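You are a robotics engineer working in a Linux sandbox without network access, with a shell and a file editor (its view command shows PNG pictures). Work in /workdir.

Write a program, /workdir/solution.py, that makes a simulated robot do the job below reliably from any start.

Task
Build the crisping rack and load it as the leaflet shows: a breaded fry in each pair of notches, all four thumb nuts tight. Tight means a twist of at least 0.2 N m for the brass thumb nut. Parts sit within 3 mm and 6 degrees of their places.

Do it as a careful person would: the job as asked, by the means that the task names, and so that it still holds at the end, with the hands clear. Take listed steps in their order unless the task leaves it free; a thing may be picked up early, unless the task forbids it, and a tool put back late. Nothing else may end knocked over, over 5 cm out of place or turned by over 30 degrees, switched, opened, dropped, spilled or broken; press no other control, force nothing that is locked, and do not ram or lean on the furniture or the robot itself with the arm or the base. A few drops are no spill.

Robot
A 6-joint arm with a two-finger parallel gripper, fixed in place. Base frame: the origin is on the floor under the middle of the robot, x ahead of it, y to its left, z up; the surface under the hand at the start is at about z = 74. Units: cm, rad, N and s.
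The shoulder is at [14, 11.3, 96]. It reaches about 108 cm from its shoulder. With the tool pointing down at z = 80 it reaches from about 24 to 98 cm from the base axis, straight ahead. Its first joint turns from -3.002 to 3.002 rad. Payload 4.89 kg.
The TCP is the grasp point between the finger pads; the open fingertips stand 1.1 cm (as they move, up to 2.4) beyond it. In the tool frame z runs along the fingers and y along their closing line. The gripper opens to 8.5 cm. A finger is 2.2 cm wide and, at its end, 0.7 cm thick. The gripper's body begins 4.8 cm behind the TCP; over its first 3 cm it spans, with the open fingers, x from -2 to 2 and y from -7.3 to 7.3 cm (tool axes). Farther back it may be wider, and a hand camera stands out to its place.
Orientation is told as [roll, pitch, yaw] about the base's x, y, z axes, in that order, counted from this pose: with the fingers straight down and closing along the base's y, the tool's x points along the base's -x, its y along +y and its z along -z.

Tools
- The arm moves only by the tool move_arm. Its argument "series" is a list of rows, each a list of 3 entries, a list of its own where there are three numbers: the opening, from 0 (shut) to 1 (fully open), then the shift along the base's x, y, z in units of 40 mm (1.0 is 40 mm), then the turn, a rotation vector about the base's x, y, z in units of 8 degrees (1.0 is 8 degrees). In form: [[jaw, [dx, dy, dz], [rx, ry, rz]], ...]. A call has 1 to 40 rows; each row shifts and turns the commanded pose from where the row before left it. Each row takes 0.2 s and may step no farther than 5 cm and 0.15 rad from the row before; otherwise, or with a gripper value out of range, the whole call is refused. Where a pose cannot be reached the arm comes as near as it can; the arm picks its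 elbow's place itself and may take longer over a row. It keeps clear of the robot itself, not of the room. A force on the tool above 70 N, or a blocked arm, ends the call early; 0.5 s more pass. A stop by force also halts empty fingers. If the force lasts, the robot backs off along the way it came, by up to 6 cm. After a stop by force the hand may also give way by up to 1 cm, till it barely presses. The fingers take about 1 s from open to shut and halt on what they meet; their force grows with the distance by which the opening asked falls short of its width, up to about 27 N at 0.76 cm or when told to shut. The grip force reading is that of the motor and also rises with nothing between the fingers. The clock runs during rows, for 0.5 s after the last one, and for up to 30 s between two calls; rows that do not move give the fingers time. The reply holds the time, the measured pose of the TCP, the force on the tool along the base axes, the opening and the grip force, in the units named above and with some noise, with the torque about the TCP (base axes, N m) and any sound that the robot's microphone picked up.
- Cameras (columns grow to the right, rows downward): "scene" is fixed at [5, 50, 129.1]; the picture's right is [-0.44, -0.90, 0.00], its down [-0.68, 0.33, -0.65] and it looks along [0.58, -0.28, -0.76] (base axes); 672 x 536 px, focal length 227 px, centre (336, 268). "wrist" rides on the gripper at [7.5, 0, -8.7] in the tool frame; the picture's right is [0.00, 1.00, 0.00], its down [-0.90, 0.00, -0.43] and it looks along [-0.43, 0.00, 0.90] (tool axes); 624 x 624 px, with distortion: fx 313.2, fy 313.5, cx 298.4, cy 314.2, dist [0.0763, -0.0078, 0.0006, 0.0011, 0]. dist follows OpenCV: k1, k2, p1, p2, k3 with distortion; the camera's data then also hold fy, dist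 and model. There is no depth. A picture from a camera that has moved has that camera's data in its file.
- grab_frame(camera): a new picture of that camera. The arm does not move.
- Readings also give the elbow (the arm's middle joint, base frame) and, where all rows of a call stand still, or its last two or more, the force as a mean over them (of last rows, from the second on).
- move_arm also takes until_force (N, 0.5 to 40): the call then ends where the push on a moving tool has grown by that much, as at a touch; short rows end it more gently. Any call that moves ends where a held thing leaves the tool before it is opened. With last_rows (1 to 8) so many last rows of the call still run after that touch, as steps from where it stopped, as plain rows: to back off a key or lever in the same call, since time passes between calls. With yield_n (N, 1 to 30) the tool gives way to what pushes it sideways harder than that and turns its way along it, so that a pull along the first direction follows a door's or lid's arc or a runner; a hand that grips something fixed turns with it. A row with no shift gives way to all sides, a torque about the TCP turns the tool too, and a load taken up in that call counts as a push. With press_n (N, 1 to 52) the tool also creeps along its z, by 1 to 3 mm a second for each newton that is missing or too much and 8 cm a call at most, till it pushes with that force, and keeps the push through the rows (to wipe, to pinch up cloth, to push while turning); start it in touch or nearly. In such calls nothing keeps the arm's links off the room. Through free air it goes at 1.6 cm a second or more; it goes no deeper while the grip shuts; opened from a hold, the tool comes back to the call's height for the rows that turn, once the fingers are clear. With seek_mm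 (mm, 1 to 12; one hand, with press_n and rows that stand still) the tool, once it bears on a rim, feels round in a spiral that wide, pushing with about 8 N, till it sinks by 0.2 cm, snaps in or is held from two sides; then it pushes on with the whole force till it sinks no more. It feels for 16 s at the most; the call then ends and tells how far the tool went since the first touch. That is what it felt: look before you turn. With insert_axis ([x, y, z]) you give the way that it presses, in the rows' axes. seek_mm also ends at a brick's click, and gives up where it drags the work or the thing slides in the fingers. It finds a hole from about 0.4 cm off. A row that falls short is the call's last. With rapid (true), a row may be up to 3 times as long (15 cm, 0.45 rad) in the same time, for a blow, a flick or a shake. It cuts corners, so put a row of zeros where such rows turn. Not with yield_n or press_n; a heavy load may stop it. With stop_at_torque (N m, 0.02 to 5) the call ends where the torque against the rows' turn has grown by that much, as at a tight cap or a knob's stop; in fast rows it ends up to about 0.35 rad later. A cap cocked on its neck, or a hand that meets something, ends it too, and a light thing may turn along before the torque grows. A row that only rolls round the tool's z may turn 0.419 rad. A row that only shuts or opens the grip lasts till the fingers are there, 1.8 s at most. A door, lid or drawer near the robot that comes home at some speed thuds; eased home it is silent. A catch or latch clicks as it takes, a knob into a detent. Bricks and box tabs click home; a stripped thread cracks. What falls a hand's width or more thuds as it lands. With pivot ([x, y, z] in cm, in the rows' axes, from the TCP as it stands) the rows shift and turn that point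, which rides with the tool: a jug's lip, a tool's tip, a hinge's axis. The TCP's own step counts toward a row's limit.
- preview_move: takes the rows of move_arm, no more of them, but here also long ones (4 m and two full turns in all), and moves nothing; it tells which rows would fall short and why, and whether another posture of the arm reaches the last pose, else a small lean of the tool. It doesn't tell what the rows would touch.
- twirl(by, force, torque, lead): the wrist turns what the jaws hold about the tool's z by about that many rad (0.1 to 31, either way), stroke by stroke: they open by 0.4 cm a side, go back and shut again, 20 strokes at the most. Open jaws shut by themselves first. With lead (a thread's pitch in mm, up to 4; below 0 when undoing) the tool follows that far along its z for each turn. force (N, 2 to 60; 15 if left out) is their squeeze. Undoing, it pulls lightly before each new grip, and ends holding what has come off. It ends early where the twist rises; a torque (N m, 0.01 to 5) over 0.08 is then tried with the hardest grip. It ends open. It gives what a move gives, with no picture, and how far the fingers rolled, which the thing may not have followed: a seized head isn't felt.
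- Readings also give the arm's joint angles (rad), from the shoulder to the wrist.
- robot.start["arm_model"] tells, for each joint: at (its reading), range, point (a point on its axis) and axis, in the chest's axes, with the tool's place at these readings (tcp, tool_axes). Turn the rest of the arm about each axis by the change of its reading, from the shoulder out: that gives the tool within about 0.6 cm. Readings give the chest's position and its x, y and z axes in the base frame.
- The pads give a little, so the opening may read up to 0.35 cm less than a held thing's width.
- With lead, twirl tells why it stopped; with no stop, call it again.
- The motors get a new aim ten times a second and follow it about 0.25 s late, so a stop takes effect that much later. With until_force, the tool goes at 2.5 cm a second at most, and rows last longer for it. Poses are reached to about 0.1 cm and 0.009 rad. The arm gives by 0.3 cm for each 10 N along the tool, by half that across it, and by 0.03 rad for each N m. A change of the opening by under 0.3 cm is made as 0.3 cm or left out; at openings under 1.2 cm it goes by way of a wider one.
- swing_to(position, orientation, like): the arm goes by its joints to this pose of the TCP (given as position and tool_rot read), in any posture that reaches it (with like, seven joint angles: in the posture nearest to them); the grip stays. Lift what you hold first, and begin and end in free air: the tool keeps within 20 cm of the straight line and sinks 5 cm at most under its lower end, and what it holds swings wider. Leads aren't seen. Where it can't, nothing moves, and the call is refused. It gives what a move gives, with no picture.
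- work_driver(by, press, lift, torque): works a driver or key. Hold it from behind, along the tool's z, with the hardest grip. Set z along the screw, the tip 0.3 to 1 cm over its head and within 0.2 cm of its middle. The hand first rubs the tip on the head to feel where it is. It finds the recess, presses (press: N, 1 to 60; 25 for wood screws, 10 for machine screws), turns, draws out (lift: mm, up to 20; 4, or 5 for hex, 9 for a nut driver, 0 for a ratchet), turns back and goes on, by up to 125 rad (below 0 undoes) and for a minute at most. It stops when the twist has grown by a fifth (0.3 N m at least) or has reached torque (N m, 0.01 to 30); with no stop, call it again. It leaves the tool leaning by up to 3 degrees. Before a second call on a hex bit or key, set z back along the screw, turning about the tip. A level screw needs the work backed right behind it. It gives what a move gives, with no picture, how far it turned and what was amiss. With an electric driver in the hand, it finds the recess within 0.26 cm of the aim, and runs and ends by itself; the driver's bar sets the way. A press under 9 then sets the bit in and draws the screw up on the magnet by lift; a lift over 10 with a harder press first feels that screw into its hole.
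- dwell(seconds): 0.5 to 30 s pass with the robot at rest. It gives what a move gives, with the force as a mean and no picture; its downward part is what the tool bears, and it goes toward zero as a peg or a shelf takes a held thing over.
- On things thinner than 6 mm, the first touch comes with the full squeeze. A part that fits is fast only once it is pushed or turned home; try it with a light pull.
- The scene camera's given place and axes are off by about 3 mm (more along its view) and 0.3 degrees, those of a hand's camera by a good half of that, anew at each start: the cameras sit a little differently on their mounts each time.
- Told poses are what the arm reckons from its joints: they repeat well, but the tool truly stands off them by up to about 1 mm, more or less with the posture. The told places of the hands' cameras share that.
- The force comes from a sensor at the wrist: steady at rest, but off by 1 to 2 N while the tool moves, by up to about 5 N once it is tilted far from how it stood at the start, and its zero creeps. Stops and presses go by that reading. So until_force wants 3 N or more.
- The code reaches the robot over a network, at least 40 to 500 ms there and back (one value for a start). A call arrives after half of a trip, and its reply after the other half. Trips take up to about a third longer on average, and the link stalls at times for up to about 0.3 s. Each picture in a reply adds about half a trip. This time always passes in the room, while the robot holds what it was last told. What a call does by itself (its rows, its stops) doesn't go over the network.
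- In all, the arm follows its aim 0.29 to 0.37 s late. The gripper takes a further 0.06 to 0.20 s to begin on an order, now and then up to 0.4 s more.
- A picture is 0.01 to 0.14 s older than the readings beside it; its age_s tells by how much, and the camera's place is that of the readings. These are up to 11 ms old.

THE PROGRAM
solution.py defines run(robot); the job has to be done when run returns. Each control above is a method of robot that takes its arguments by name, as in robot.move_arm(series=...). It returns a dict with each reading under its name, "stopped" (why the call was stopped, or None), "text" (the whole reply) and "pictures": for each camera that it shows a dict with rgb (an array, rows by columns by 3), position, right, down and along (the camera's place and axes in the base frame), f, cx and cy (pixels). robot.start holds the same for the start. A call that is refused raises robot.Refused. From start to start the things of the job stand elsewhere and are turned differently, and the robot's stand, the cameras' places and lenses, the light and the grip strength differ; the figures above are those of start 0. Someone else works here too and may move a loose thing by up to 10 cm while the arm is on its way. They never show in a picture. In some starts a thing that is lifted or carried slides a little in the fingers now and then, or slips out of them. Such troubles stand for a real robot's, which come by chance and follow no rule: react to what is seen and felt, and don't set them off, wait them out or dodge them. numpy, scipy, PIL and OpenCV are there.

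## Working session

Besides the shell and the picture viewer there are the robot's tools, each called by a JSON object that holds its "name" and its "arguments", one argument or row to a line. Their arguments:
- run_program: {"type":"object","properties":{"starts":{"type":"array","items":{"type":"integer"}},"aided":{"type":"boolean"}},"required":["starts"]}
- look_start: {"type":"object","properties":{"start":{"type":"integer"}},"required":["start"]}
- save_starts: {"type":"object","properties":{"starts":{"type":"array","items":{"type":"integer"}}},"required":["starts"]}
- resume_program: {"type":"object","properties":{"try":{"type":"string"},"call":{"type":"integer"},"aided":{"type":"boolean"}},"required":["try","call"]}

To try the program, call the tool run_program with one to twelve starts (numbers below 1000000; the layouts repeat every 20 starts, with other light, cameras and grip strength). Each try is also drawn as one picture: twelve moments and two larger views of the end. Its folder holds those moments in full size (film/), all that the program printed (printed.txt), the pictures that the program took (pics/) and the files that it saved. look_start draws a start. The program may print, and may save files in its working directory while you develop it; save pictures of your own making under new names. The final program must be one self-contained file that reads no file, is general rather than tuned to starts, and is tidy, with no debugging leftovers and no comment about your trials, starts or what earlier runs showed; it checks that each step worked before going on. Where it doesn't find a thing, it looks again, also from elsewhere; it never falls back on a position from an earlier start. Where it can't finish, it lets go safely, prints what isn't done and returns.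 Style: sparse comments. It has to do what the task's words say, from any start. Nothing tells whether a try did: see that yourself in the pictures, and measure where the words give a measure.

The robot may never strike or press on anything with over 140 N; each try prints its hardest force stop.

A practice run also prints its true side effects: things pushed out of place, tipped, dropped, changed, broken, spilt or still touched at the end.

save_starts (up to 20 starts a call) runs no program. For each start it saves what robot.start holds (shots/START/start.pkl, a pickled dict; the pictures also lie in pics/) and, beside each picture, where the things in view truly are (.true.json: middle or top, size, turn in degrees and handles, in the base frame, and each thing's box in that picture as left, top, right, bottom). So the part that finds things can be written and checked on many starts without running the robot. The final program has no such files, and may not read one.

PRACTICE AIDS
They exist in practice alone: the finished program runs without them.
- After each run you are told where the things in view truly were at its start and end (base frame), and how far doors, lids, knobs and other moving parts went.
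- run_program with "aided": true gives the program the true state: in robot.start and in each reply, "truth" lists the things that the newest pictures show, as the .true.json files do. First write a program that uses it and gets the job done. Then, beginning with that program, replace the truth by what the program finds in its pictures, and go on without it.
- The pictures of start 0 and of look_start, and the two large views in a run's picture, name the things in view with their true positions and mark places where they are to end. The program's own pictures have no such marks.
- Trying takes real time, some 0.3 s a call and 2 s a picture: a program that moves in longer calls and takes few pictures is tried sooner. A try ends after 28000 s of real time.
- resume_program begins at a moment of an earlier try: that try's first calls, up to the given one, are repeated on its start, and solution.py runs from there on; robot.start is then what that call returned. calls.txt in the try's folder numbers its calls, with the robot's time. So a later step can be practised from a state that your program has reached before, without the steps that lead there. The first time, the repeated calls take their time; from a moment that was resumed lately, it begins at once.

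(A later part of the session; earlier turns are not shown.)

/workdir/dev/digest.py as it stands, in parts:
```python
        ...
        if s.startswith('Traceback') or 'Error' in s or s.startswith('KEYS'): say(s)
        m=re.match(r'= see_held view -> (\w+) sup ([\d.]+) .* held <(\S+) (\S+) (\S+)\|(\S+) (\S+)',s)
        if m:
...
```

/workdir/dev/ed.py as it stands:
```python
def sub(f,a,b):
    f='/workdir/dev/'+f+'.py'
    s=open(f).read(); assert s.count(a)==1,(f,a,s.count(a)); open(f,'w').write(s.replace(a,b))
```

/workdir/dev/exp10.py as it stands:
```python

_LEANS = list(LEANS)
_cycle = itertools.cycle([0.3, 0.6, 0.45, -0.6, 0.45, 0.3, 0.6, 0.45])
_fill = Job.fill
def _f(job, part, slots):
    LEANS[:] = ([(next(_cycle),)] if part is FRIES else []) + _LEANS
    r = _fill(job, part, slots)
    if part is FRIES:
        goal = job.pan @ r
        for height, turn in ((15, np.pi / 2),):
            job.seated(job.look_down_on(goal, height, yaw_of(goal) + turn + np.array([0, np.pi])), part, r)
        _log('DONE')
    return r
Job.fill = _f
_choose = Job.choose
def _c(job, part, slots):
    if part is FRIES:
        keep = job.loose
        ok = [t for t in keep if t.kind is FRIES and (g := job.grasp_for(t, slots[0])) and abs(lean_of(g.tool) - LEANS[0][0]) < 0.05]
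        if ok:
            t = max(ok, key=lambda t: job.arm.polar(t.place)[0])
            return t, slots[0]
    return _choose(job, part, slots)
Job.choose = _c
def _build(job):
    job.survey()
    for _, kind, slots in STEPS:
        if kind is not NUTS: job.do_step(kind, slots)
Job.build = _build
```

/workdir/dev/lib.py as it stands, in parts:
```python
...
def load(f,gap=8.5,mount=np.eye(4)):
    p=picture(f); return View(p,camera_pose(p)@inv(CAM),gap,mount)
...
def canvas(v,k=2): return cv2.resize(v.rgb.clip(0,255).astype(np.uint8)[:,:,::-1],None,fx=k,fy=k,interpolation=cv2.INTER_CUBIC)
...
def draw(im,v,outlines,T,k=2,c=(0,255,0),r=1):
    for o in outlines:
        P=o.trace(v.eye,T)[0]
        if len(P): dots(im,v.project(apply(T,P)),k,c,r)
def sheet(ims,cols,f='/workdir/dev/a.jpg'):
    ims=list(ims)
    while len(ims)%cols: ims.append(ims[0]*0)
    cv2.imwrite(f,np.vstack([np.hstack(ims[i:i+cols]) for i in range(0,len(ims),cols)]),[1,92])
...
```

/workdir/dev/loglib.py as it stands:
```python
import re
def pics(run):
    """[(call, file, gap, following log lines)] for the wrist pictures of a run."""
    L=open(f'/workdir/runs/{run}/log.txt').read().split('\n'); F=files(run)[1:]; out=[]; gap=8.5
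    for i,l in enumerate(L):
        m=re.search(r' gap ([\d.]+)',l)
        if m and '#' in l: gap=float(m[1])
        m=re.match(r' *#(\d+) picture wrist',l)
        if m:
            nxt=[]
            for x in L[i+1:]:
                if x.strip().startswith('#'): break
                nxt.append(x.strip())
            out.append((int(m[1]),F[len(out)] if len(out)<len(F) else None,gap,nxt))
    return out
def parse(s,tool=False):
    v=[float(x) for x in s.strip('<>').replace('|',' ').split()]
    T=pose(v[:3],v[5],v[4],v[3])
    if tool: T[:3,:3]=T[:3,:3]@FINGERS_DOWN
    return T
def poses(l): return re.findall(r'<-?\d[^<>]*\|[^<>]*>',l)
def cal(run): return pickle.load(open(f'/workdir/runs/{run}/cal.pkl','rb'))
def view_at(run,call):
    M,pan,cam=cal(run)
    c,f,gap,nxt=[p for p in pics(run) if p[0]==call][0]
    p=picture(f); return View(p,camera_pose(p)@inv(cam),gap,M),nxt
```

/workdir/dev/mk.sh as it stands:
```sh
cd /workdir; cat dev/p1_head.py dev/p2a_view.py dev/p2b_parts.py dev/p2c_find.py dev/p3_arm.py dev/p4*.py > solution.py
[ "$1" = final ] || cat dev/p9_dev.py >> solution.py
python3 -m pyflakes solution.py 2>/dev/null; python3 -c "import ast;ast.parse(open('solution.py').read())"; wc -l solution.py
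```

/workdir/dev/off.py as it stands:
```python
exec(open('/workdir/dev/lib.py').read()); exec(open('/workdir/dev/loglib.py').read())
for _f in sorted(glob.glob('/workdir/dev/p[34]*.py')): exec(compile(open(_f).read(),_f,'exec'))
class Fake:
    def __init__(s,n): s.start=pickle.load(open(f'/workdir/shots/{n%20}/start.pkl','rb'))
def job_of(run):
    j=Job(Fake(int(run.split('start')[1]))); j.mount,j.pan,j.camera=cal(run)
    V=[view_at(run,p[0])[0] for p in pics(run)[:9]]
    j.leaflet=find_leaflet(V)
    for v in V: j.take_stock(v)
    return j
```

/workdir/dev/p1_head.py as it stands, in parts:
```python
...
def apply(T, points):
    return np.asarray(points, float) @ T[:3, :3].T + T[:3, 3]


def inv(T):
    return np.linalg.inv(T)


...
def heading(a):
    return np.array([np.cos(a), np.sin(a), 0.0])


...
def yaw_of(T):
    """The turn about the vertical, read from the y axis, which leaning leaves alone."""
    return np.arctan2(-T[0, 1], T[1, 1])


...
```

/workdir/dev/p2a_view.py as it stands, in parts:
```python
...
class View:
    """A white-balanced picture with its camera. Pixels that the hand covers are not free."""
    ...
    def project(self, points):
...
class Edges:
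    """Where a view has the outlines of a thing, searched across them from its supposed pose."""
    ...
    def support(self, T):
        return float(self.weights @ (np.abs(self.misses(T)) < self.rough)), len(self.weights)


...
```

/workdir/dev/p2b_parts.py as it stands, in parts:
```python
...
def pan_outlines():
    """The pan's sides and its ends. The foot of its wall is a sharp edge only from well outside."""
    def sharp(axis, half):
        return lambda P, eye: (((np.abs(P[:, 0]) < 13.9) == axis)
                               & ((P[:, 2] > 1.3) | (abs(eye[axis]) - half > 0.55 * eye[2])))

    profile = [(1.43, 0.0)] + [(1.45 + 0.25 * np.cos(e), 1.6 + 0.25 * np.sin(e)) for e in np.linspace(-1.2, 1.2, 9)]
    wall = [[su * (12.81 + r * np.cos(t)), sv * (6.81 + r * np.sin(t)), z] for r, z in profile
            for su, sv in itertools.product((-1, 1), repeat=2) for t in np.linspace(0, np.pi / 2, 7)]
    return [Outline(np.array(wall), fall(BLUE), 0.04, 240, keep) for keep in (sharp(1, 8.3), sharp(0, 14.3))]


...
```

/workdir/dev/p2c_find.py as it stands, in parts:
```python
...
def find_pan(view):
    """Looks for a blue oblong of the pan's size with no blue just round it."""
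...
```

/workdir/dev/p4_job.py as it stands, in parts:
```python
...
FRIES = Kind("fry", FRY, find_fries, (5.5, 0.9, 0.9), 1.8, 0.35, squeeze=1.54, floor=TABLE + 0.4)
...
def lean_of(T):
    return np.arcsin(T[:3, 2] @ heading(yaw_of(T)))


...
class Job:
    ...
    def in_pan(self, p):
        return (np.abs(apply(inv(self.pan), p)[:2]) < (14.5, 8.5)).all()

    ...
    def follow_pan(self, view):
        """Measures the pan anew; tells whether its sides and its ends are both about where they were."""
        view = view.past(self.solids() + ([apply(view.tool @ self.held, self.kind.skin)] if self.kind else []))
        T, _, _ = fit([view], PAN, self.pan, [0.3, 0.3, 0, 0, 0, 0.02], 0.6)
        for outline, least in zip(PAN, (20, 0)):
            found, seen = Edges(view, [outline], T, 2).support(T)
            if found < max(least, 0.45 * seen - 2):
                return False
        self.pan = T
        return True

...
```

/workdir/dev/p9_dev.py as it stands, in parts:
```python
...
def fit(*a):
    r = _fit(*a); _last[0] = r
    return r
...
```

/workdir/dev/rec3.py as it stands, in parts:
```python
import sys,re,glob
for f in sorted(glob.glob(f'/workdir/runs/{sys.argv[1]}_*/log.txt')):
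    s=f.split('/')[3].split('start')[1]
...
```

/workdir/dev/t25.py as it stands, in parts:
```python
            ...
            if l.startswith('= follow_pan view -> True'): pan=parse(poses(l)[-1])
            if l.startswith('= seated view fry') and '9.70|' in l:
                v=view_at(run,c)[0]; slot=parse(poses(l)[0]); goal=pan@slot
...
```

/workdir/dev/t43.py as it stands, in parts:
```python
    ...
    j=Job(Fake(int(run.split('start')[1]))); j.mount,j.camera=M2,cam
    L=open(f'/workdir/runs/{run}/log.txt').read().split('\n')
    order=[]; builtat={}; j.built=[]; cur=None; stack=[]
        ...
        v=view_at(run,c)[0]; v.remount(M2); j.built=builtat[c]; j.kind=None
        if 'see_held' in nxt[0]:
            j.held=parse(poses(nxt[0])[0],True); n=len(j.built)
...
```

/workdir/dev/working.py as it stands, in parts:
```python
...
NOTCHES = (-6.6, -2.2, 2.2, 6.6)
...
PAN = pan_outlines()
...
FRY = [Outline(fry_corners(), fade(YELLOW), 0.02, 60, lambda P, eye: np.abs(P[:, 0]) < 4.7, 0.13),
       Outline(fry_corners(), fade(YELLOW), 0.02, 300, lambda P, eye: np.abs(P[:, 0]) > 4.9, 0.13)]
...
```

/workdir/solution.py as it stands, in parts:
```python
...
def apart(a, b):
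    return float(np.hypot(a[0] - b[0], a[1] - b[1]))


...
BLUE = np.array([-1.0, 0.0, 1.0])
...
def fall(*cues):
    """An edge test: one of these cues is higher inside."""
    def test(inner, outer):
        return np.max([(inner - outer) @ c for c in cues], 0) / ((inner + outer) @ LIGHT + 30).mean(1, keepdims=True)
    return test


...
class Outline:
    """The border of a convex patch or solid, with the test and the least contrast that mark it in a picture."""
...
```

View /workdir/dev/a.jpg

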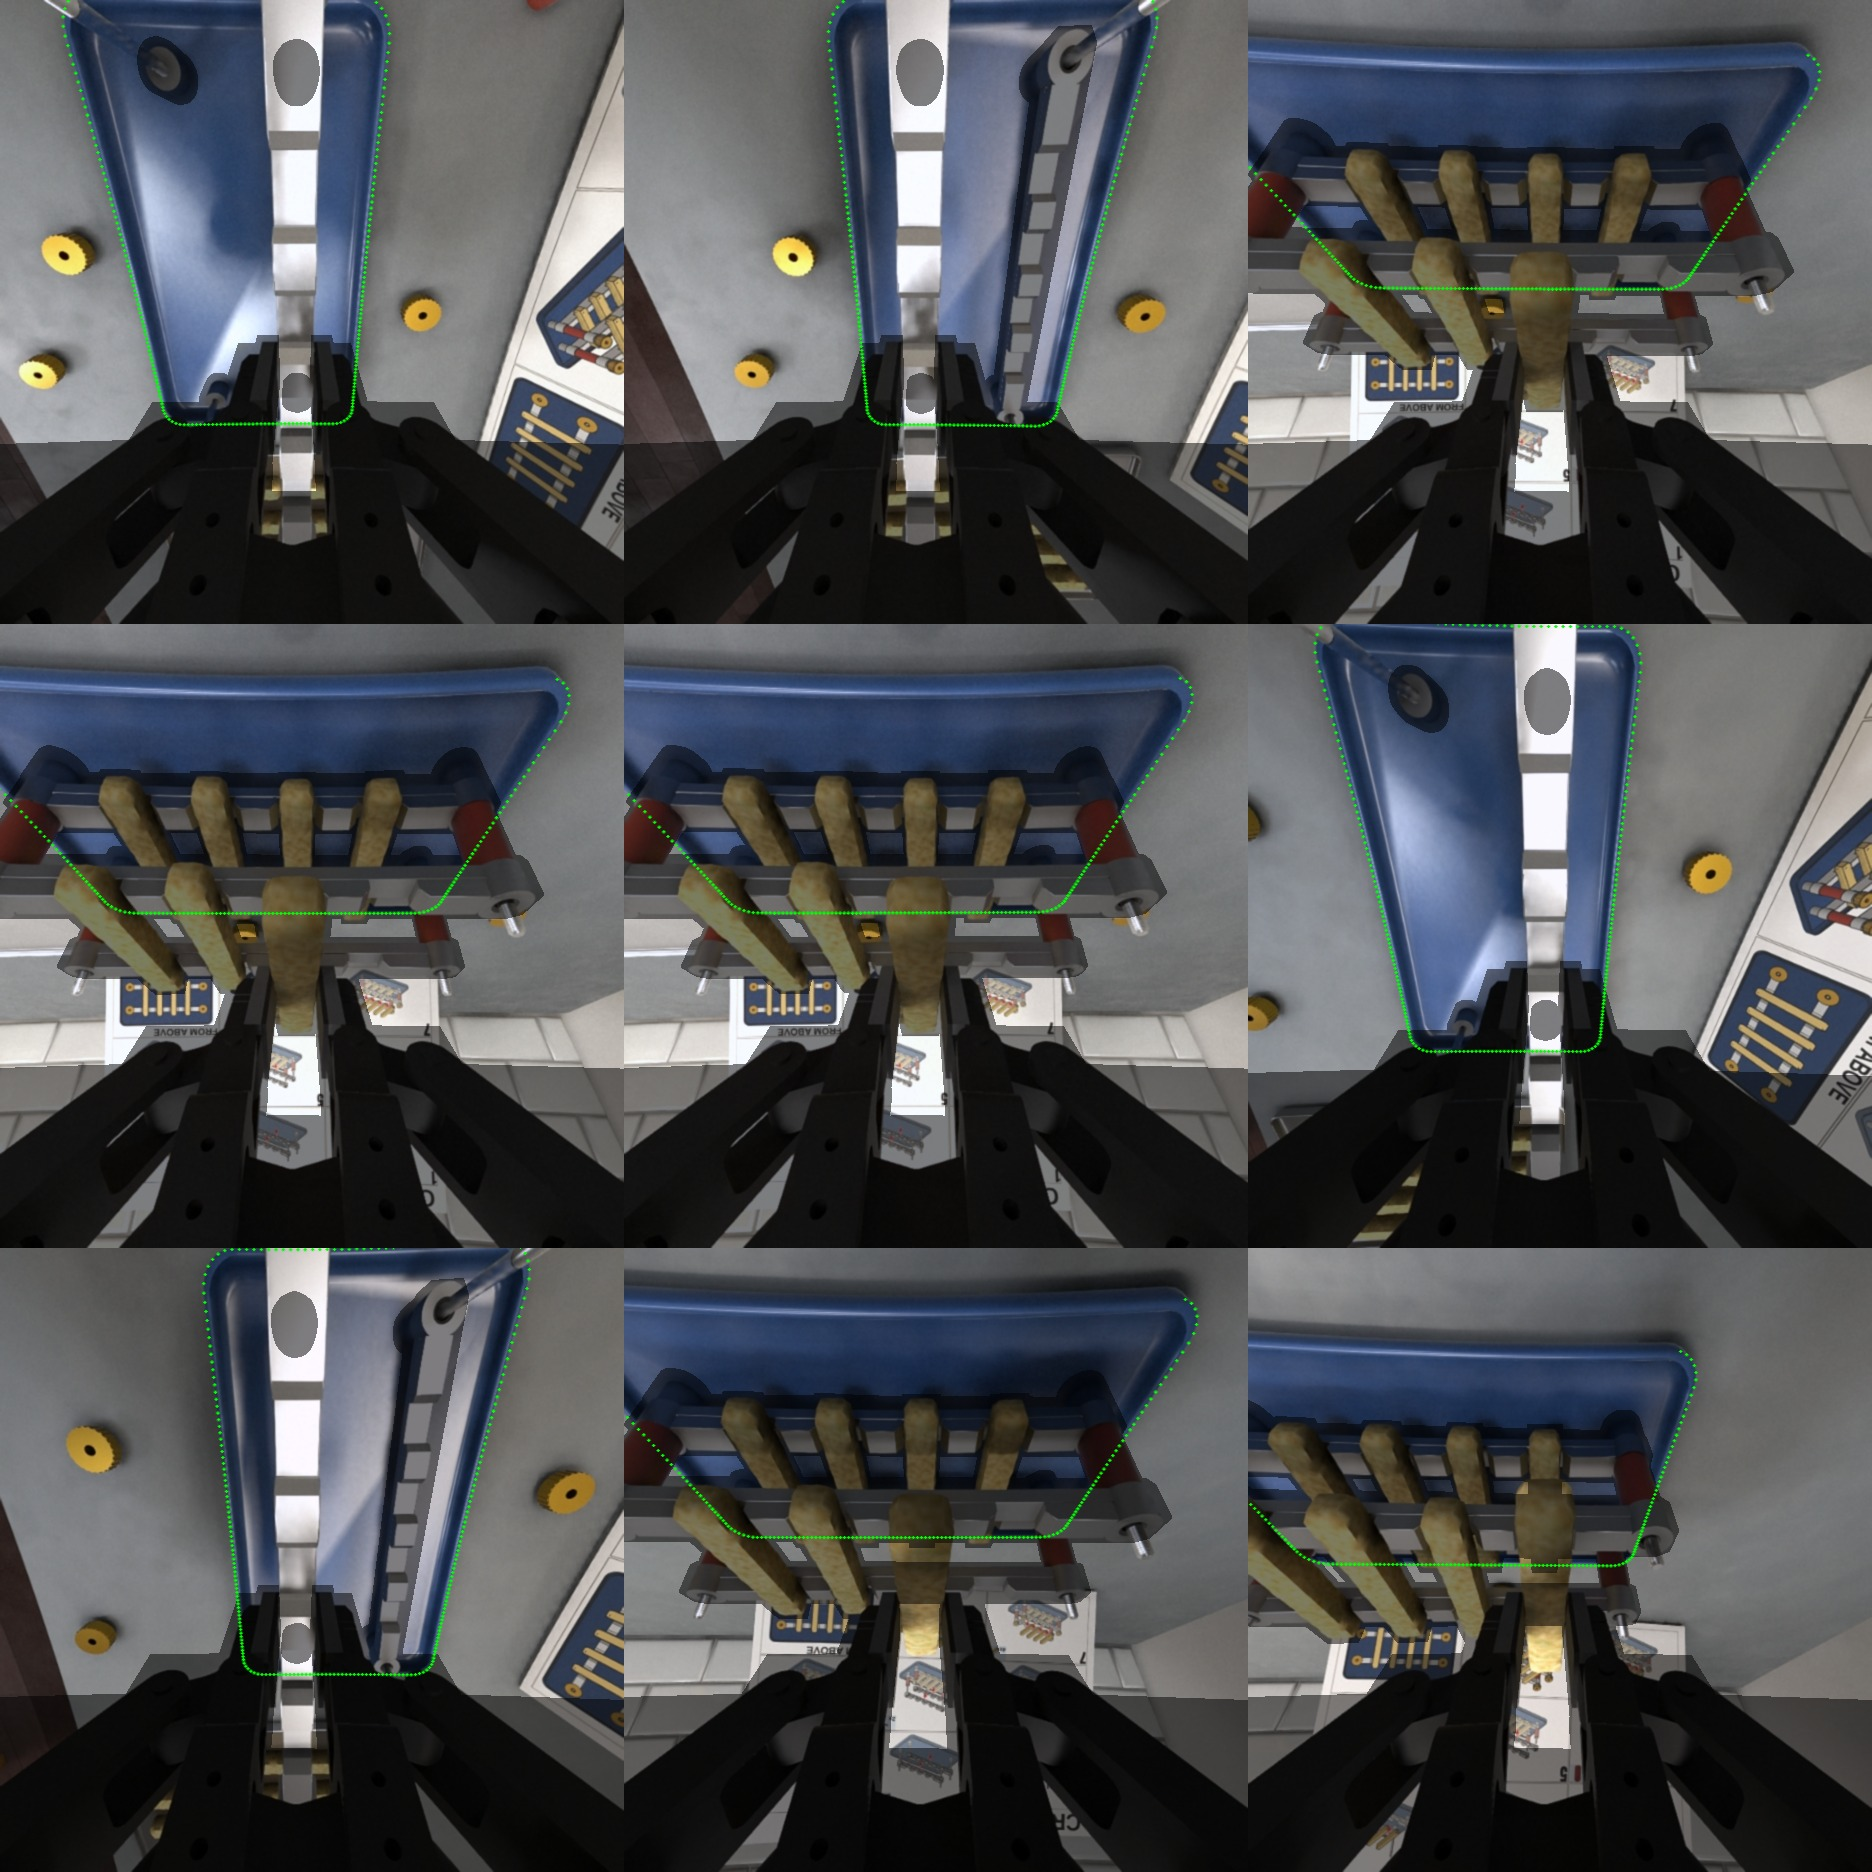

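```bash
cd /workdir; python3 - <<'E'
exec(open('/workdir/dev/ed.py').read())
sub('p2b_parts','''    """The pan's sides and its ends. The foot of its wall is a sharp edge only from well outside."""
    def sharp(axis, half):
        return lambda P, eye: (((np.abs(P[:, 0]) < 13.9) == axis)
                               & ((P[:, 2] > 1.3) | (abs(eye[axis]) - half > 0.55 * eye[2])))
''','''    """The pan's sides and its ends. The foot of its wall counts only where it stands well out from under the rim."""
    def sharp(axis, half):
        def keep(P, eye):
            stands_out = (abs(eye[axis]) - half) / eye[2] > 0.17 + eye[2] / 125
            return ((np.abs(P[:, 0]) < 13.9) == axis) & ((P[:, 2] > 1.3) | stands_out)
        return keep
''')
sub('p4_job','''        for outline, least in zip(PAN, (20, 0)):
            found, seen = Edges(view, [outline], T, 2).support(T)
            if found < max(least, 0.45 * seen - 2):
                return False
        self.pan = T
''','''        found, seen = np.array([Edges(view, [outline], T, 2).support(T) for outline in PAN]).T
        if found.sum() < 18 or (found < 0.45 * seen - 2).any():
            return False
        self.pan = T
''')
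s=open('/workdir/dev/t43.py').read()
s=s.replace("        if 'see_held' in nxt[0]:","        nxt=[l for l in nxt if 'TRUE' not in l]\n        if 'see_held' in nxt[0]:")
open('/workdir/dev/t43.py','w').write(s)
s=open('/workdir/dev/exp10.py').read()
s=s.replace("    if part is FRIES:\n        keep","    if part is FRIES and not any(job.in_pan(t.place) for t in job.loose):\n        keep")
open('/workdir/dev/exp10.py','w').write(s)
E
python3 dev/t43.py 031_start201 031_start4 031_start15 031_start103 031_start207 031_start208 | grep -v "^   fail"; python3 dev/t42.py 2>&1 | head -1
cat > dev/t44.py <<'E'
exec(open('/workdir/dev/off.py').read())
R=[]
for n in range(20):
    s=pickle.load(open(f'/workdir/shots/{n}/start.pkl','rb'))
    T=find_pan(View(s['pictures']['scene']))
    f=glob.glob(f'/workdir/shots/{n}/pics/*scene*.true.json')[0]; t=json.load(open(f))
    t=t if isinstance(t,list) else t.get('things')
    p=[x for x in t if x['name']=='drip pan'][0]['centre']
    print(n,None if T is None else np.round(T[:2,3]-p[:2],2),end='; ')
E
python3 dev/t44.py
```

```text
031_start201 agree 0.983
  lean -0.0 31 ok 31.0 was 31.0 rms [0.033 0.023 0.009 0.029 0.028 0.009] max [0.096 0.042 0.028]
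  lean 0.3 1 ok 1.0 was 1.0 rms [0.005 0.072 0.016 0.016 0.157 0.013] max [0.005 0.072 0.016]
  lean 0.4 1 ok 1.0 was 1.0 rms [0.005 0.092 0.006 0.004 0.042 0.047] max [0.005 0.092 0.006]
  lean 0.5 1 ok 1.0 was 1.0 rms [0.01  0.073 0.014 0.002 0.021 0.017] max [0.01  0.073 0.014]
  lean 0.6 65 ok 65.0 was 1.0 rms [0.023 0.011 0.003 0.017 0.025 0.007] max [0.046 0.027 0.009]
031_start4 agree 0.984
  lean 0.0 34 ok 34.0 was 34.0 rms [0.021 0.024 0.008 0.028 0.04  0.007] max [0.051 0.052 0.026]
  lean 0.3 1 ok 1.0 was 1.0 rms [0.036 0.054 0.024 0.021 0.061 0.032] max [0.036 0.054 0.024]
  lean 0.4 2 ok 2.0 was 2.0 rms [0.023 0.019 0.023 0.011 0.047 0.03 ] max [0.029 0.027 0.03 ]
  lean 0.5 1 ok 1.0 was 1.0 rms [0.027 0.003 0.03  0.005 0.015 0.032] max [0.027 0.003 0.03 ]
  lean 0.6 2 ok 2.0 was 2.0 rms [0.01  0.036 0.011 0.024 0.099 0.017] max [0.011 0.037 0.011]
031_start15 agree 0.988
  lean 0.0 9 ok 9.0 was 9.0 rms [0.033 0.033 0.009 0.035 0.039 0.011] max [0.068 0.057 0.021]
  lean 0.5 1 ok 1.0 was 1.0 rms [0.039 0.016 0.009 0.046 0.025 0.025] max [0.039 0.016 0.009]
  lean 0.6 65 ok 65.0 was 60.0 rms [0.044 0.026 0.011 0.049 0.05  0.041] max [0.067 0.053 0.017]
031_start103 agree 0.982
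  lean -0.0 29 ok 29.0 was 29.0 rms [0.033 0.016 0.008 0.033 0.02  0.009] max [0.079 0.029 0.015]
  lean 0.4 55 ok 55.0 was 54.0 rms [0.023 0.02  0.034 0.038 0.131 0.134] max [0.047 0.051 0.046]
  lean 0.5 8 ok 8.0 was 8.0 rms [0.028 0.022 0.033 0.034 0.11  0.124] max [0.056 0.037 0.043]
  lean 0.6 1 ok 1.0 was 1.0 rms [0.021 0.071 0.016 0.005 0.037 0.037] max [0.021 0.071 0.016]
031_start207 agree 0.978
  lean 0.0 34 ok 34.0 was 34.0 rms [0.024 0.016 0.01  0.024 0.039 0.01 ] max [0.054 0.03  0.027]
  lean 0.1 1 ok 1.0 was 1.0 rms [0.009 0.008 0.003 0.012 0.009 0.025] max [0.009 0.008 0.003]
  lean 0.2 1 ok 1.0 was 1.0 rms [0.009 0.024 0.001 0.019 0.016 0.035] max [0.009 0.024 0.001]
  lean 0.3 1 ok 1.0 was 1.0 rms [0.006 0.054 0.023 0.012 0.023 0.015] max [0.006 0.054 0.023]
  lean 0.4 2 ok 2.0 was 2.0 rms [0.075 0.011 0.031 0.031 0.037 0.015] max [0.08  0.014 0.044]
  lean 0.5 1 ok 1.0 was 1.0 rms [0.018 0.015 0.042 0.012 0.076 0.055] max [0.018 0.015 0.042]
  lean 0.6 2 ok 2.0 was 2.0 rms [0.06  0.032 0.015 0.05  0.098 0.031] max [0.08  0.045 0.015]
031_start208 agree 0.976
  lean -0.9 1 ok 1.0 was 1.0 rms [0.005 0.025 0.004 0.012 0.012 0.001] max [0.005 0.025 0.004]
  lean 0.0 35 ok 35.0 was 35.0 rms [0.021 0.018 0.012 0.032 0.027 0.012] max [0.041 0.035 0.038]
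  lean 0.3 1 ok 1.0 was 1.0 rms [0.018 0.048 0.013 0.002 0.012 0.029] max [0.018 0.048 0.013]
  lean 0.5 2 ok 2.0 was 2.0 rms [0.02  0.029 0.015 0.017 0.027 0.047] max [0.021 0.033 0.017]
  lean 0.6 3 ok 3.0 was 2.0 rms [0.021 0.058 0.008 0.022 0.035 0.038] max [0.03  0.068 0.01 ]
30
0 [ 0.77 -0.13]; 1 [-0.21  2.55]; 2 [ 0.06 -0.67]; 3 [ 0.11 -0.89]; 4 [-0.13  1.84]; 5 None; 6 [ 2.06 -0.53]; 7 [ 0.78 -0.63]; 8 [0.34 0.4 ]; 9 [ 0.77 -0.37]; 10 [1.52 1.05]; 11 [0.49 1.13]; 12 [ 0.23 -0.37]; 13 [-0.27  0.76]; 14 [1.12 2.03]; 15 [ 0.89 -0.65]; 16 [ 0.71 -0.43]; 17 [ 0.29 -0.77]; 18 [ 1.   -0.38]; 19 [-0.12 -2.76]; 
```

```bash
cd /workdir; cat > dev/t44.py <<'E'
exec(open('/workdir/dev/off.py').read())
def outl(d,zb):
    tube = [[su * (12.81 + r * np.cos(t)), sv * (6.81 + r * np.sin(t)), z]
            for su, sv in itertools.product((-1, 1), repeat=2) for t in np.linspace(0, np.pi / 2, 7)
            for r,z in [(1.45 + 0.25 * np.cos(e),1.6 + 0.25 * np.sin(e)) for e in np.linspace(-1.2, 1.2, 9)]+[(d,zb)]]
    return [Outline(np.array(tube), fall(BLUE), 0.04, 240, keep)
            for keep in (lambda P, eye: np.abs(P[:, 0]) < 13.9, lambda P, eye: np.abs(P[:, 0]) >= 13.9)]
for PAN in (PAN,outl(0.5,0)):
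  for n in range(20):
    s=pickle.load(open(f'/workdir/shots/{n}/start.pkl','rb'))
    T=find_pan(View(s['pictures']['scene']))
    f=glob.glob(f'/workdir/shots/{n}/pics/*scene*.true.json')[0]; t=json.load(open(f))
    t=t if isinstance(t,list) else t.get('things')
    p=[x for x in t if x['name']=='drip pan'][0]['centre']
    print(n,None if T is None else np.round(apart(T[:2,3],p),1),end='; ')
  print()
E
python3 dev/t44.py; sh dev/mk.sh; cat dev/exp10.py >> solution.py
```

```text
0 0.8; 1 2.6; 2 0.7; 3 0.9; 4 1.8; 5 None; 6 2.1; 7 1.0; 8 0.5; 9 0.9; 10 1.9; 11 1.2; 12 0.4; 13 0.8; 14 2.3; 15 1.1; 16 0.8; 17 0.8; 18 1.1; 19 2.8; 
0 0.4; 1 1.8; 2 0.5; 3 0.8; 4 0.6; 5 0.7; 6 1.4; 7 0.8; 8 0.5; 9 0.6; 10 0.9; 11 0.6; 12 0.1; 13 0.8; 14 1.4; 15 0.6; 16 0.5; 17 0.4; 18 0.6; 19 1.9; 
1606 solution.py
```

{"name": "run_program", "arguments": {
  "starts": [201,15,103,207],
  "aided": true
}}

```text
start 201: the program ran to its end; ended at 512 s after 252 calls; force stops 0; side effects: none; picture: runs/032_start201/film.png
truly, at the start (base frame, cm): drip pan middle [66.2, 23.1, 79.6], turned -48.0 degrees; notched rail middle [31.4, 33.1, 74.9], turned -49.0 degrees; rack spacer middle [60.9, 57.9, 76.0], turned 13.0 degrees; notched rail middle [35.8, 37.9, 74.9], turned -43.0 degrees; rack spacer middle [48.9, 60.3, 76.0], turned 57.0 degrees; notched rail middle [39.4, 43.7, 74.9], turned -42.0 degrees; rack spacer middle [54.1, 47.0, 76.0], turned -26.0 degrees; notched rail middle [46.7, 47.1, 74.9], turned -46.0 degrees; rack spacer middle [68.4, 45.5, 76.0], turned 164.0 degrees; breaded fry middle [79.7, 2.7, 75.3], turned -43.0 degrees; breaded fry middle [83.4, -0.9, 75.3], turned -47.0 degrees; breaded fry middle [87.1, -4.6, 75.3],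 turned -44.0 degrees; breaded fry middle [90.8, -8.2, 75.3], turned -48.0 degrees; breaded fry middle [89.1, 12.3, 75.3], turned -46.0 degrees; breaded fry middle [92.8, 8.6, 75.3], turned -42.0 degrees; breaded fry middle [96.5, 5.0, 75.3], turned -47.0 degrees
truly, at the end (base frame, cm): drip pan middle [66.2, 23.1, 79.6], turned -48.0 degrees; notched rail middle [63.6, 20.7, 82.9], turned -48.0 degrees; rack spacer middle [76.6, 17.0, 80.0], turned 20.0 degrees; notched rail middle [63.6, 20.7, 77.1], turned -48.0 degrees; rack spacer middle [71.3, 12.1, 80.0], turned 55.0 degrees; notched rail middle [68.9, 25.5, 82.9], turned -47.0 degrees; rack spacer middle [55.8, 29.1, 80.0], turned -14.0 degrees; notched rail middle [68.9, 25.5, 77.1], turned -47.0 degrees; rack spacer middle [61.2, 34.0, 80.0], turned 176.0 degrees; breaded fry middle [61.7, 28.0, 77.9], turned -48.0 degrees; breaded fry middle [61.8, 28.0, 83.7], turned -48.0 degrees; breaded fry middle [64.7, 24.6, 83.7], turned -47.0 degrees; breaded fry middle [67.7, 21.5, 83.7], turned -48.0 degrees; breaded fry middle [70.7, 18.2, 77.9], turned -48.0 degrees; breaded fry middle [70.7, 18.2, 83.7], turned -47.0 degrees; breaded fry middle [64.7, 24.8, 77.9], turned -48.0 degrees
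Not done: 4 of the thumb nuts

start 15: the program ran to its end; ended at 531 s after 259 calls; force stops 0; side effects: none; picture: runs/032_start15/film.png
truly, at the start (base frame, cm): drip pan middle [63.7, 21.6, 79.6], turned -48.0 degrees; notched rail middle [25.9, 29.8, 74.9], turned -46.0 degrees; rack spacer middle [59.9, 43.7, 76.0], turned 19.0 degrees; notched rail middle [31.6, 32.7, 74.9], turned -48.0 degrees; rack spacer middle [55.4, 40.8, 76.0], turned -79.0 degrees; notched rail middle [37.4, 37.3, 74.9], turned -37.0 degrees; rack spacer middle [40.4, 56.4, 76.0], turned -50.0 degrees; notched rail middle [42.0, 44.8, 74.9], turned -34.0 degrees; rack spacer middle [43.9, 20.3, 76.0], turned -98.0 degrees; breaded fry middle [74.1, -5.3, 75.3], turned -32.0 degrees; breaded fry middle [78.4, -8.2, 75.3], turned -36.0 degrees; breaded fry middle [82.7, -11.1, 75.3], turned -33.0 degrees; breaded fry middle [86.9, -14.1, 75.3], turned -37.0 degrees; breaded fry middle [81.7, 5.8, 75.3], turned -35.0 degrees; breaded fry middle [85.9, 2.9, 75.3], turned -31.0 degrees; breaded fry middle [90.2, -0.1, 75.3], turned -36.0 degrees
truly, at the end (base frame, cm): drip pan middle [63.7, 21.6, 79.6], turned -48.0 degrees; notched rail middle [61.0, 19.1, 82.9], turned -48.0 degrees; rack spacer middle [74.1, 15.4, 80.0], turned 31.0 degrees; notched rail middle [66.4, 23.9, 82.9], turned -48.0 degrees; rack spacer middle [58.6, 32.5, 80.0], turned -70.0 degrees; notched rail middle [66.4, 24.0, 77.1], turned -48.0 degrees; rack spacer middle [68.7, 10.6, 80.0], turned -54.0 degrees; notched rail middle [61.0, 19.1, 77.1], turned -48.0 degrees; rack spacer middle [53.3, 27.6, 80.0], turned -71.0 degrees; breaded fry middle [59.2, 26.4,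 83.7], turned -48.0 degrees; breaded fry middle [62.1, 23.1, 83.7], turned -48.0 degrees; breaded fry middle [65.2, 20.0, 83.7], turned -48.0 degrees; breaded fry middle [68.0, 16.6, 83.7], turned -47.0 degrees; breaded fry middle [68.1, 16.6, 77.9], turned -48.0 degrees; breaded fry middle [59.3, 26.4, 77.9], turned -48.0 degrees; breaded fry middle [62.2, 23.2, 77.9], turned -48.0 degrees
Not done: 4 of the thumb nuts

start 103: the program ran to its end; ended at 621 s after 326 calls; force stops 0; side effects: none; picture: runs/032_start103/film.png
truly, at the start (base frame, cm): drip pan middle [71.0, 26.3, 79.6], turned -44.0 degrees; notched rail middle [42.4, 30.0, 74.9], turned -43.0 degrees; rack spacer middle [61.2, 49.7, 76.0], turned 111.0 degrees; notched rail middle [29.6, 35.3, 74.9], turned 142.0 degrees; rack spacer middle [36.2, 44.0, 76.0], turned 129.0 degrees; notched rail middle [76.7, 43.8, 74.9], turned -47.0 degrees; rack spacer middle [68.9, 45.3, 76.0], turned -118.0 degrees; notched rail middle [47.4, 44.0, 74.9], turned -53.0 degrees; rack spacer middle [57.5, 53.1, 76.0], turned -42.0 degrees; breaded fry middle [80.3, -2.9, 75.3], turned -30.0 degrees; breaded fry middle [84.8, -5.7, 75.3], turned -34.0 degrees; breaded fry middle [89.2, -8.4, 75.3], turned -31.0 degrees; breaded fry middle [93.6, -11.2, 75.3], turned -35.0 degrees; breaded fry middle [87.4, 8.4, 75.3], turned -33.0 degrees; breaded fry middle [91.8, 5.7, 75.3], turned -29.0 degrees; breaded fry middle [96.3, 2.9, 75.3], turned -34.0 degrees
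truly, at the end (base frame, cm): drip pan middle [71.0, 26.3, 79.6], turned -44.0 degrees; notched rail middle [68.5, 23.6, 82.9], turned -44.0 degrees; rack spacer middle [60.2, 31.7, 80.0], turned 158.0 degrees; notched rail middle [73.6, 28.8, 82.9], turned 136.0 degrees; rack spacer middle [76.8, 15.6, 80.0], turned 129.0 degrees; notched rail middle [73.5, 28.8, 77.1], turned -44.0 degrees; rack spacer middle [65.3, 36.9, 80.0], turned -113.0 degrees; notched rail middle [68.5, 23.7, 77.1], turned -44.0 degrees; rack spacer middle [81.8, 20.8, 80.0], turned -22.0 degrees; breaded fry middle [66.3, 30.9, 83.7], turned -45.0 degrees; breaded fry middle [69.3, 27.7, 83.7], turned -44.0 degrees; breaded fry middle [72.6, 24.8, 83.7], turned -44.0 degrees; breaded fry middle [75.6, 21.6, 83.7], turned -44.0 degrees; breaded fry middle [75.7, 21.6, 77.9], turned -44.0 degrees; breaded fry middle [66.3, 30.9, 77.9], turned -44.0 degrees; breaded fry middle [69.4, 27.9, 77.9], turned -44.0 degrees
Not done: 4 of the thumb nuts

start 207: the program ran to its end; ended at 541 s after 277 calls; force stops 0; side effects: none; picture: runs/032_start207/film.png
truly, at the start (base frame, cm): drip pan middle [73.0, 32.3, 79.6], turned -45.0 degrees; notched rail middle [36.9, 39.4, 74.9], turned -39.0 degrees; rack spacer middle [62.0, 71.6, 76.0], turned -45.0 degrees; notched rail middle [44.3, 45.3, 74.9], turned -45.0 degrees; rack spacer middle [55.8, 55.4, 76.0], turned -125.0 degrees; notched rail middle [47.3, 50.0, 74.9], turned -42.0 degrees; rack spacer middle [71.9, 51.0, 76.0], turned -90.0 degrees; notched rail middle [50.8, 53.5, 74.9], turned -44.0 degrees; rack spacer middle [78.4, 44.0, 76.0], turned -35.0 degrees; breaded fry middle [87.0,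 9.2, 75.3], turned -51.0 degrees; breaded fry middle [90.2, 5.1, 75.3], turned -55.0 degrees; breaded fry middle [93.3, 0.9, 75.3], turned -52.0 degrees; breaded fry middle [96.5, -3.2, 75.3], turned -56.0 degrees; breaded fry middle [97.7, 17.3, 75.3], turned -54.0 degrees; breaded fry middle [100.8, 13.2, 75.3], turned -50.0 degrees; breaded fry middle [104.0, 9.0, 75.3], turned -55.0 degrees
truly, at the end (base frame, cm): drip pan middle [73.0, 32.3, 79.6], turned -45.0 degrees; notched rail middle [70.5, 29.7, 82.9], turned -45.0 degrees; rack spacer middle [78.6, 21.6, 80.0], turned -45.0 degrees; notched rail middle [70.5, 29.6, 77.1], turned -45.0 degrees; rack spacer middle [83.7, 26.7, 80.0], turned -124.0 degrees; notched rail middle [75.6, 34.8, 77.1], turned -45.0 degrees; rack spacer middle [67.5, 42.9, 80.0], turned -67.0 degrees; notched rail middle [75.6, 34.8, 82.9], turned -45.0 degrees; rack spacer middle [62.3, 37.8, 80.0], turned -23.0 degrees; breaded fry middle [77.7, 27.6, 77.9], turned -45.0 degrees; breaded fry middle [68.4, 36.9, 77.9], turned -45.0 degrees; breaded fry middle [68.2, 36.8, 83.7], turned -45.0 degrees; breaded fry middle [71.4, 33.6, 83.7], turned -45.0 degrees; breaded fry middle [74.6, 30.8, 83.7], turned -45.0 degrees; breaded fry middle [77.6, 27.6, 83.7], turned -44.0 degrees; breaded fry middle [71.4, 33.7, 77.9], turned -45.0 degrees
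Not done: 4 of the thumb nuts
```

```bash
cd /workdir; cat > dev/t45.py <<'E'
exec(open('/workdir/dev/off.py').read())
for r in sorted(glob.glob(f'/workdir/runs/{sys.argv[1]}_*')):
    run=r.split('/')[-1]; L=open(r+'/log.txt').read().split('\n'); print(run)
    n=int(run.split('start')[1])%20
    t=json.load(open(glob.glob(f'/workdir/shots/{n}/pics/*scene*.true.json')[0])); t=t if isinstance(t,list) else t['things']
    p=[x for x in t if x['name']=='drip pan'][0]; pan=cal(run)[1]; pan[:2,3]=p['centre'][:2]
    seat=None
    for l in L:
        s=l.strip()
        if s.startswith('= close_in fry') and len(poses(s))>2: g=parse(poses(s)[-1],True); th=parse(poses(s)[0]); pred=inv(g)@th
        if s.startswith('= see_held'): held=parse(poses(s)[0],True)
        if s.startswith('> lay'): seat=parse(poses(s)[0],True)
        if s.startswith('TRUE breaded fry') and seat is not None:
            c=np.array(eval(s[s.index('['):s.index(']')+1])); q=apply(inv(pan),c)
            if apart(c,(seat@held)[:3,3])<1.5 and abs(c[2]-(seat@held)[2,3])<1:
                fwd=heading(yaw_of(seat))@pan[:3,1]
                print('  lean %.2f  u %.2f ahead %.2f z %.2f'%(lean_of(seat),q[0]-min(NOTCHES,key=lambda x:abs(x-q[0])),q[1]*fwd,q[2]),'held',held[:3,3],'pred',pred[:3,3], 'd ahead %.2f'%((seat[:3,:3]@(held-pred)[:3,3])@heading(yaw_of(seat))))
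        if s.startswith('= seated view fry') and seat is not None:
            P=poses(s); 
            if len(P)>1: q=apply(inv(pan),parse(P[1])[:3,3]); print('        seen',s.split('->')[1][:7],'%.2f'%(q[1]*(heading(yaw_of(seat))@pan[:3,1])))
            else: print('        seen none')
        if s.startswith('> fill'): seat=None
E
python3 dev/t45.py 032
```

```text
032_start103
  lean -0.02  u -0.05 ahead -0.09 z 3.90 held [ 0.   -0.07  1.86] pred [0.   0.   1.87] d ahead 0.00
        seen  (True  -0.13
        seen  (True  -0.11
        seen  (True  -0.26
        seen  (True  -0.24
  lean 0.45  u 0.06 ahead 0.03 z 3.90 held [ 0.28 -0.09  2.01] pred [0.366 0.002 2.167] d ahead 0.01
        seen  (True  -0.06
        seen  (True  -0.01
  lean -0.02  u -0.02 ahead 0.02 z 3.90 held [ 0.02 -0.07  1.76] pred [0.   0.   1.87] d ahead -0.02
        seen  (True  -0.07
        seen  (True  -0.01
  lean 0.44  u 0.03 ahead -0.16 z 9.70 held [ 0.33 -0.08  2.12] pred [ 0.368 -0.001  2.165] d ahead 0.02
        seen  (True  -0.22
        seen none
  lean 0.28  u 0.01 ahead 0.04 z 9.70 held [ 0.21 -0.06  2.1 ] pred [ 0.223 -0.009  2.119] d ahead 0.01
        seen  (True  -0.04
        seen none
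  lean 0.59  u -0.01 ahead -0.18 z 9.70 held [ 0.41 -0.08  2.25] pred [ 0.521 -0.002  2.152] d ahead 0.15
        seen  (False -0.31
        seen none
        seen  (False -0.35
        seen none
        seen  (False -0.37
        seen none
        seen  (False -0.30
        seen  (True  -0.13
        seen none
  lean 0.44  u -0.02 ahead 0.02 z 9.70 held [ 0.36 -0.07  2.22] pred [ 0.365 -0.003  2.167] d ahead 0.03
        seen  (True  -0.05
        seen none
032_start15
  lean -0.01  u -0.06 ahead -0.08 z 3.90 held [-0.   -0.02  1.78] pred [ 0.   -0.    1.87] d ahead 0.00
        seen  (True  -0.13
        seen  (True  -0.08
        seen  (False -0.31
        seen  (True  -0.21
        seen  (True  -0.21
  lean 0.43  u -0.01 ahead -0.04 z 3.90 held [ 0.28 -0.05  2.  ] pred [0.37  0.    2.164] d ahead 0.01
        seen  (True  -0.12
        seen  (True  -0.04
  lean -0.01  u -0.09 ahead -0.05 z 3.90 held [ 0.   -0.02  1.71] pred [ 0.   -0.    1.87] d ahead 0.00
        seen  (True  -0.09
        seen  (True  -0.03
  lean 0.43  u 0.01 ahead -0.15 z 9.70 held [ 0.24 -0.05  2.24] pred [ 0.359 -0.004  2.17 ] d ahead 0.14
        seen  (True  -0.23
        seen  (True  -0.00
  lean 0.29  u 0.01 ahead 0.04 z 9.70 held [ 0.21 -0.01  2.16] pred [ 0.226 -0.004  2.118] d ahead 0.03
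        seen  (True  -0.06
        seen  (True  -0.22
  lean 0.59  u -0.01 ahead -0.18 z 9.70 held [ 0.44 -0.02  2.2 ] pred [0.513 0.003 2.157] d ahead 0.09
        seen  (False -0.31
        seen  (True  -0.10
        seen none
  lean 0.44  u -0.02 ahead -0.13 z 9.70 held [ 0.35 -0.03  2.22] pred [ 0.371 -0.003  2.164] d ahead 0.04
        seen  (True  -0.13
        seen none
032_start201
  lean -0.01  u -0.05 ahead 0.02 z 3.90 held [0.07 0.01 1.79] pred [-0.    0.    1.87] d ahead -0.07
        seen  (True  0.02
        seen  (True  0.06
        seen  (True  -0.14
        seen  (True  -0.06
  lean 0.44  u 0.07 ahead 0.04 z 3.90 held [ 0.41 -0.01  2.21] pred [0.37  0.001 2.165] d ahead -0.02
        seen  (True  0.05
        seen  (True  0.11
  lean -0.02  u 0.05 ahead -0.02 z 3.90 held [0.02 0.02 1.8 ] pred [0.   0.   1.87] d ahead -0.02
        seen  (True  0.02
        seen  (True  0.07
  lean 0.44  u -0.05 ahead 0.02 z 9.70 held [0.3  0.02 2.19] pred [0.369 0.006 2.165] d ahead 0.07
        seen  (True  -0.00
        seen  (True  -0.08
  lean 0.27  u 0.01 ahead 0.03 z 9.70 held [0.15 0.01 2.11] pred [ 0.219 -0.004  2.12 ] d ahead 0.06
        seen  (True  -0.01
        seen  (True  0.15
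  lean 0.60  u -0.08 ahead -0.10 z 9.70 held [0.44 0.01 2.21] pred [0.521 0.002 2.152] d ahead 0.10
        seen  (True  -0.14
        seen  (True  0.02
  lean 0.45  u -0.01 ahead 0.06 z 9.70 held [0.34 0.01 2.13] pred [0.37  0.003 2.165] d ahead 0.01
        seen  (True  0.05
        seen  (True  0.19
032_start207
  lean -0.02  u -0.05 ahead -0.01 z 3.90 held [ 0.03 -0.03  1.82] pred [-0.    0.    1.87] d ahead -0.03
        seen  (True  -0.11
        seen  (True  -0.07
        seen  (False -0.33
        seen  (False -0.29
        seen  (False -0.27
        seen  (True  -0.23
        seen  (True  -0.24
  lean 0.44  u -0.08 ahead -0.14 z 3.90 held [ 0.38 -0.02  2.24] pred [0.376 0.    2.162] d ahead 0.03
        seen  (True  -0.19
        seen  (True  -0.14
  lean -0.02  u -0.09 ahead 0.01 z 3.90 held [ 0.   -0.03  1.86] pred [ 0.   -0.    1.87] d ahead 0.00
        seen  (True  -0.09
        seen  (True  -0.04
  lean 0.44  u 0.02 ahead -0.08 z 9.70 held [ 0.31 -0.04  2.24] pred [ 0.368 -0.008  2.166] d ahead 0.08
        seen  (True  -0.19
        seen  (True  -0.05
  lean 0.29  u 0.01 ahead 0.07 z 9.70 held [ 0.22 -0.02  2.39] pred [0.222 0.007 2.119] d ahead 0.08
        seen  (True  -0.04
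        seen  (False 0.15
  lean 0.59  u -0.15 ahead -0.21 z 9.70 held [ 0.45 -0.02  2.4 ] pred [0.516 0.005 2.155] d ahead 0.19
        seen  (False -0.34
        seen  (True  -0.15
        seen  (True  -0.14
  lean 0.44  u -0.02 ahead -0.20 z 9.70 held [ 0.37 -0.03  2.31] pred [0.367 0.    2.166] d ahead 0.06
        seen  (True  -0.27
        seen  (True  -0.05
```

```bash
cd /workdir; cat > dev/t46.py <<'E'
exec(open('/workdir/dev/off.py').read())
ims=[]
for run in ('032_start103','032_start15','032_start207'):
    n=0
    for c,f,gap,nxt in pics(run):
        s=[l for l in nxt if l.startswith('= seated view fry')]
        if s and 'None' in s[0] and n<2:
            n+=1
            v=view_at(run,c)[0]; pan=parse(poses([l for l in nxt if 'follow_pan' in l][0])[0]); goal=pan@parse(poses(s[0])[0])
            T,sup,seen=fit([v],FRY,goal,[0.4,0.2,0,0,0,0.03],0.5); print(run,c,sup,seen,(inv(goal)@T)[:3,3],[Edges(v,[o],T,2).support(T) for o in FRY])
            im=canvas(v,3); draw(im,v,FRY,T,3); cx,cy=(v.project(goal[:3,3])*3).astype(int)
            ims.append(cv2.getRectSubPix(im,(640,400),(float(cx),float(cy))))
sheet(ims,3)
E
python3 dev/t46.py
```

```text
032_start103 215 0.5791151400988811 1.0 [-0.036 -0.092  0.   ] [(20.923305046022755, 45), (42.0, 66)]
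032_start103 231 0.5664465542385755 1.0 [-0.184 -0.1    0.   ] [(20.863623425021682, 45), (43.0, 66)]
032_start15 242 0.5846386027956688 1.0 [-0.014 -0.079  0.   ] [(25.79281920679003, 45), (40.0, 66)]
032_start15 258 0.5855855855855856 1.0 [-0.169 -0.015  0.   ] [(23.0, 45), (42.0, 66)]
```

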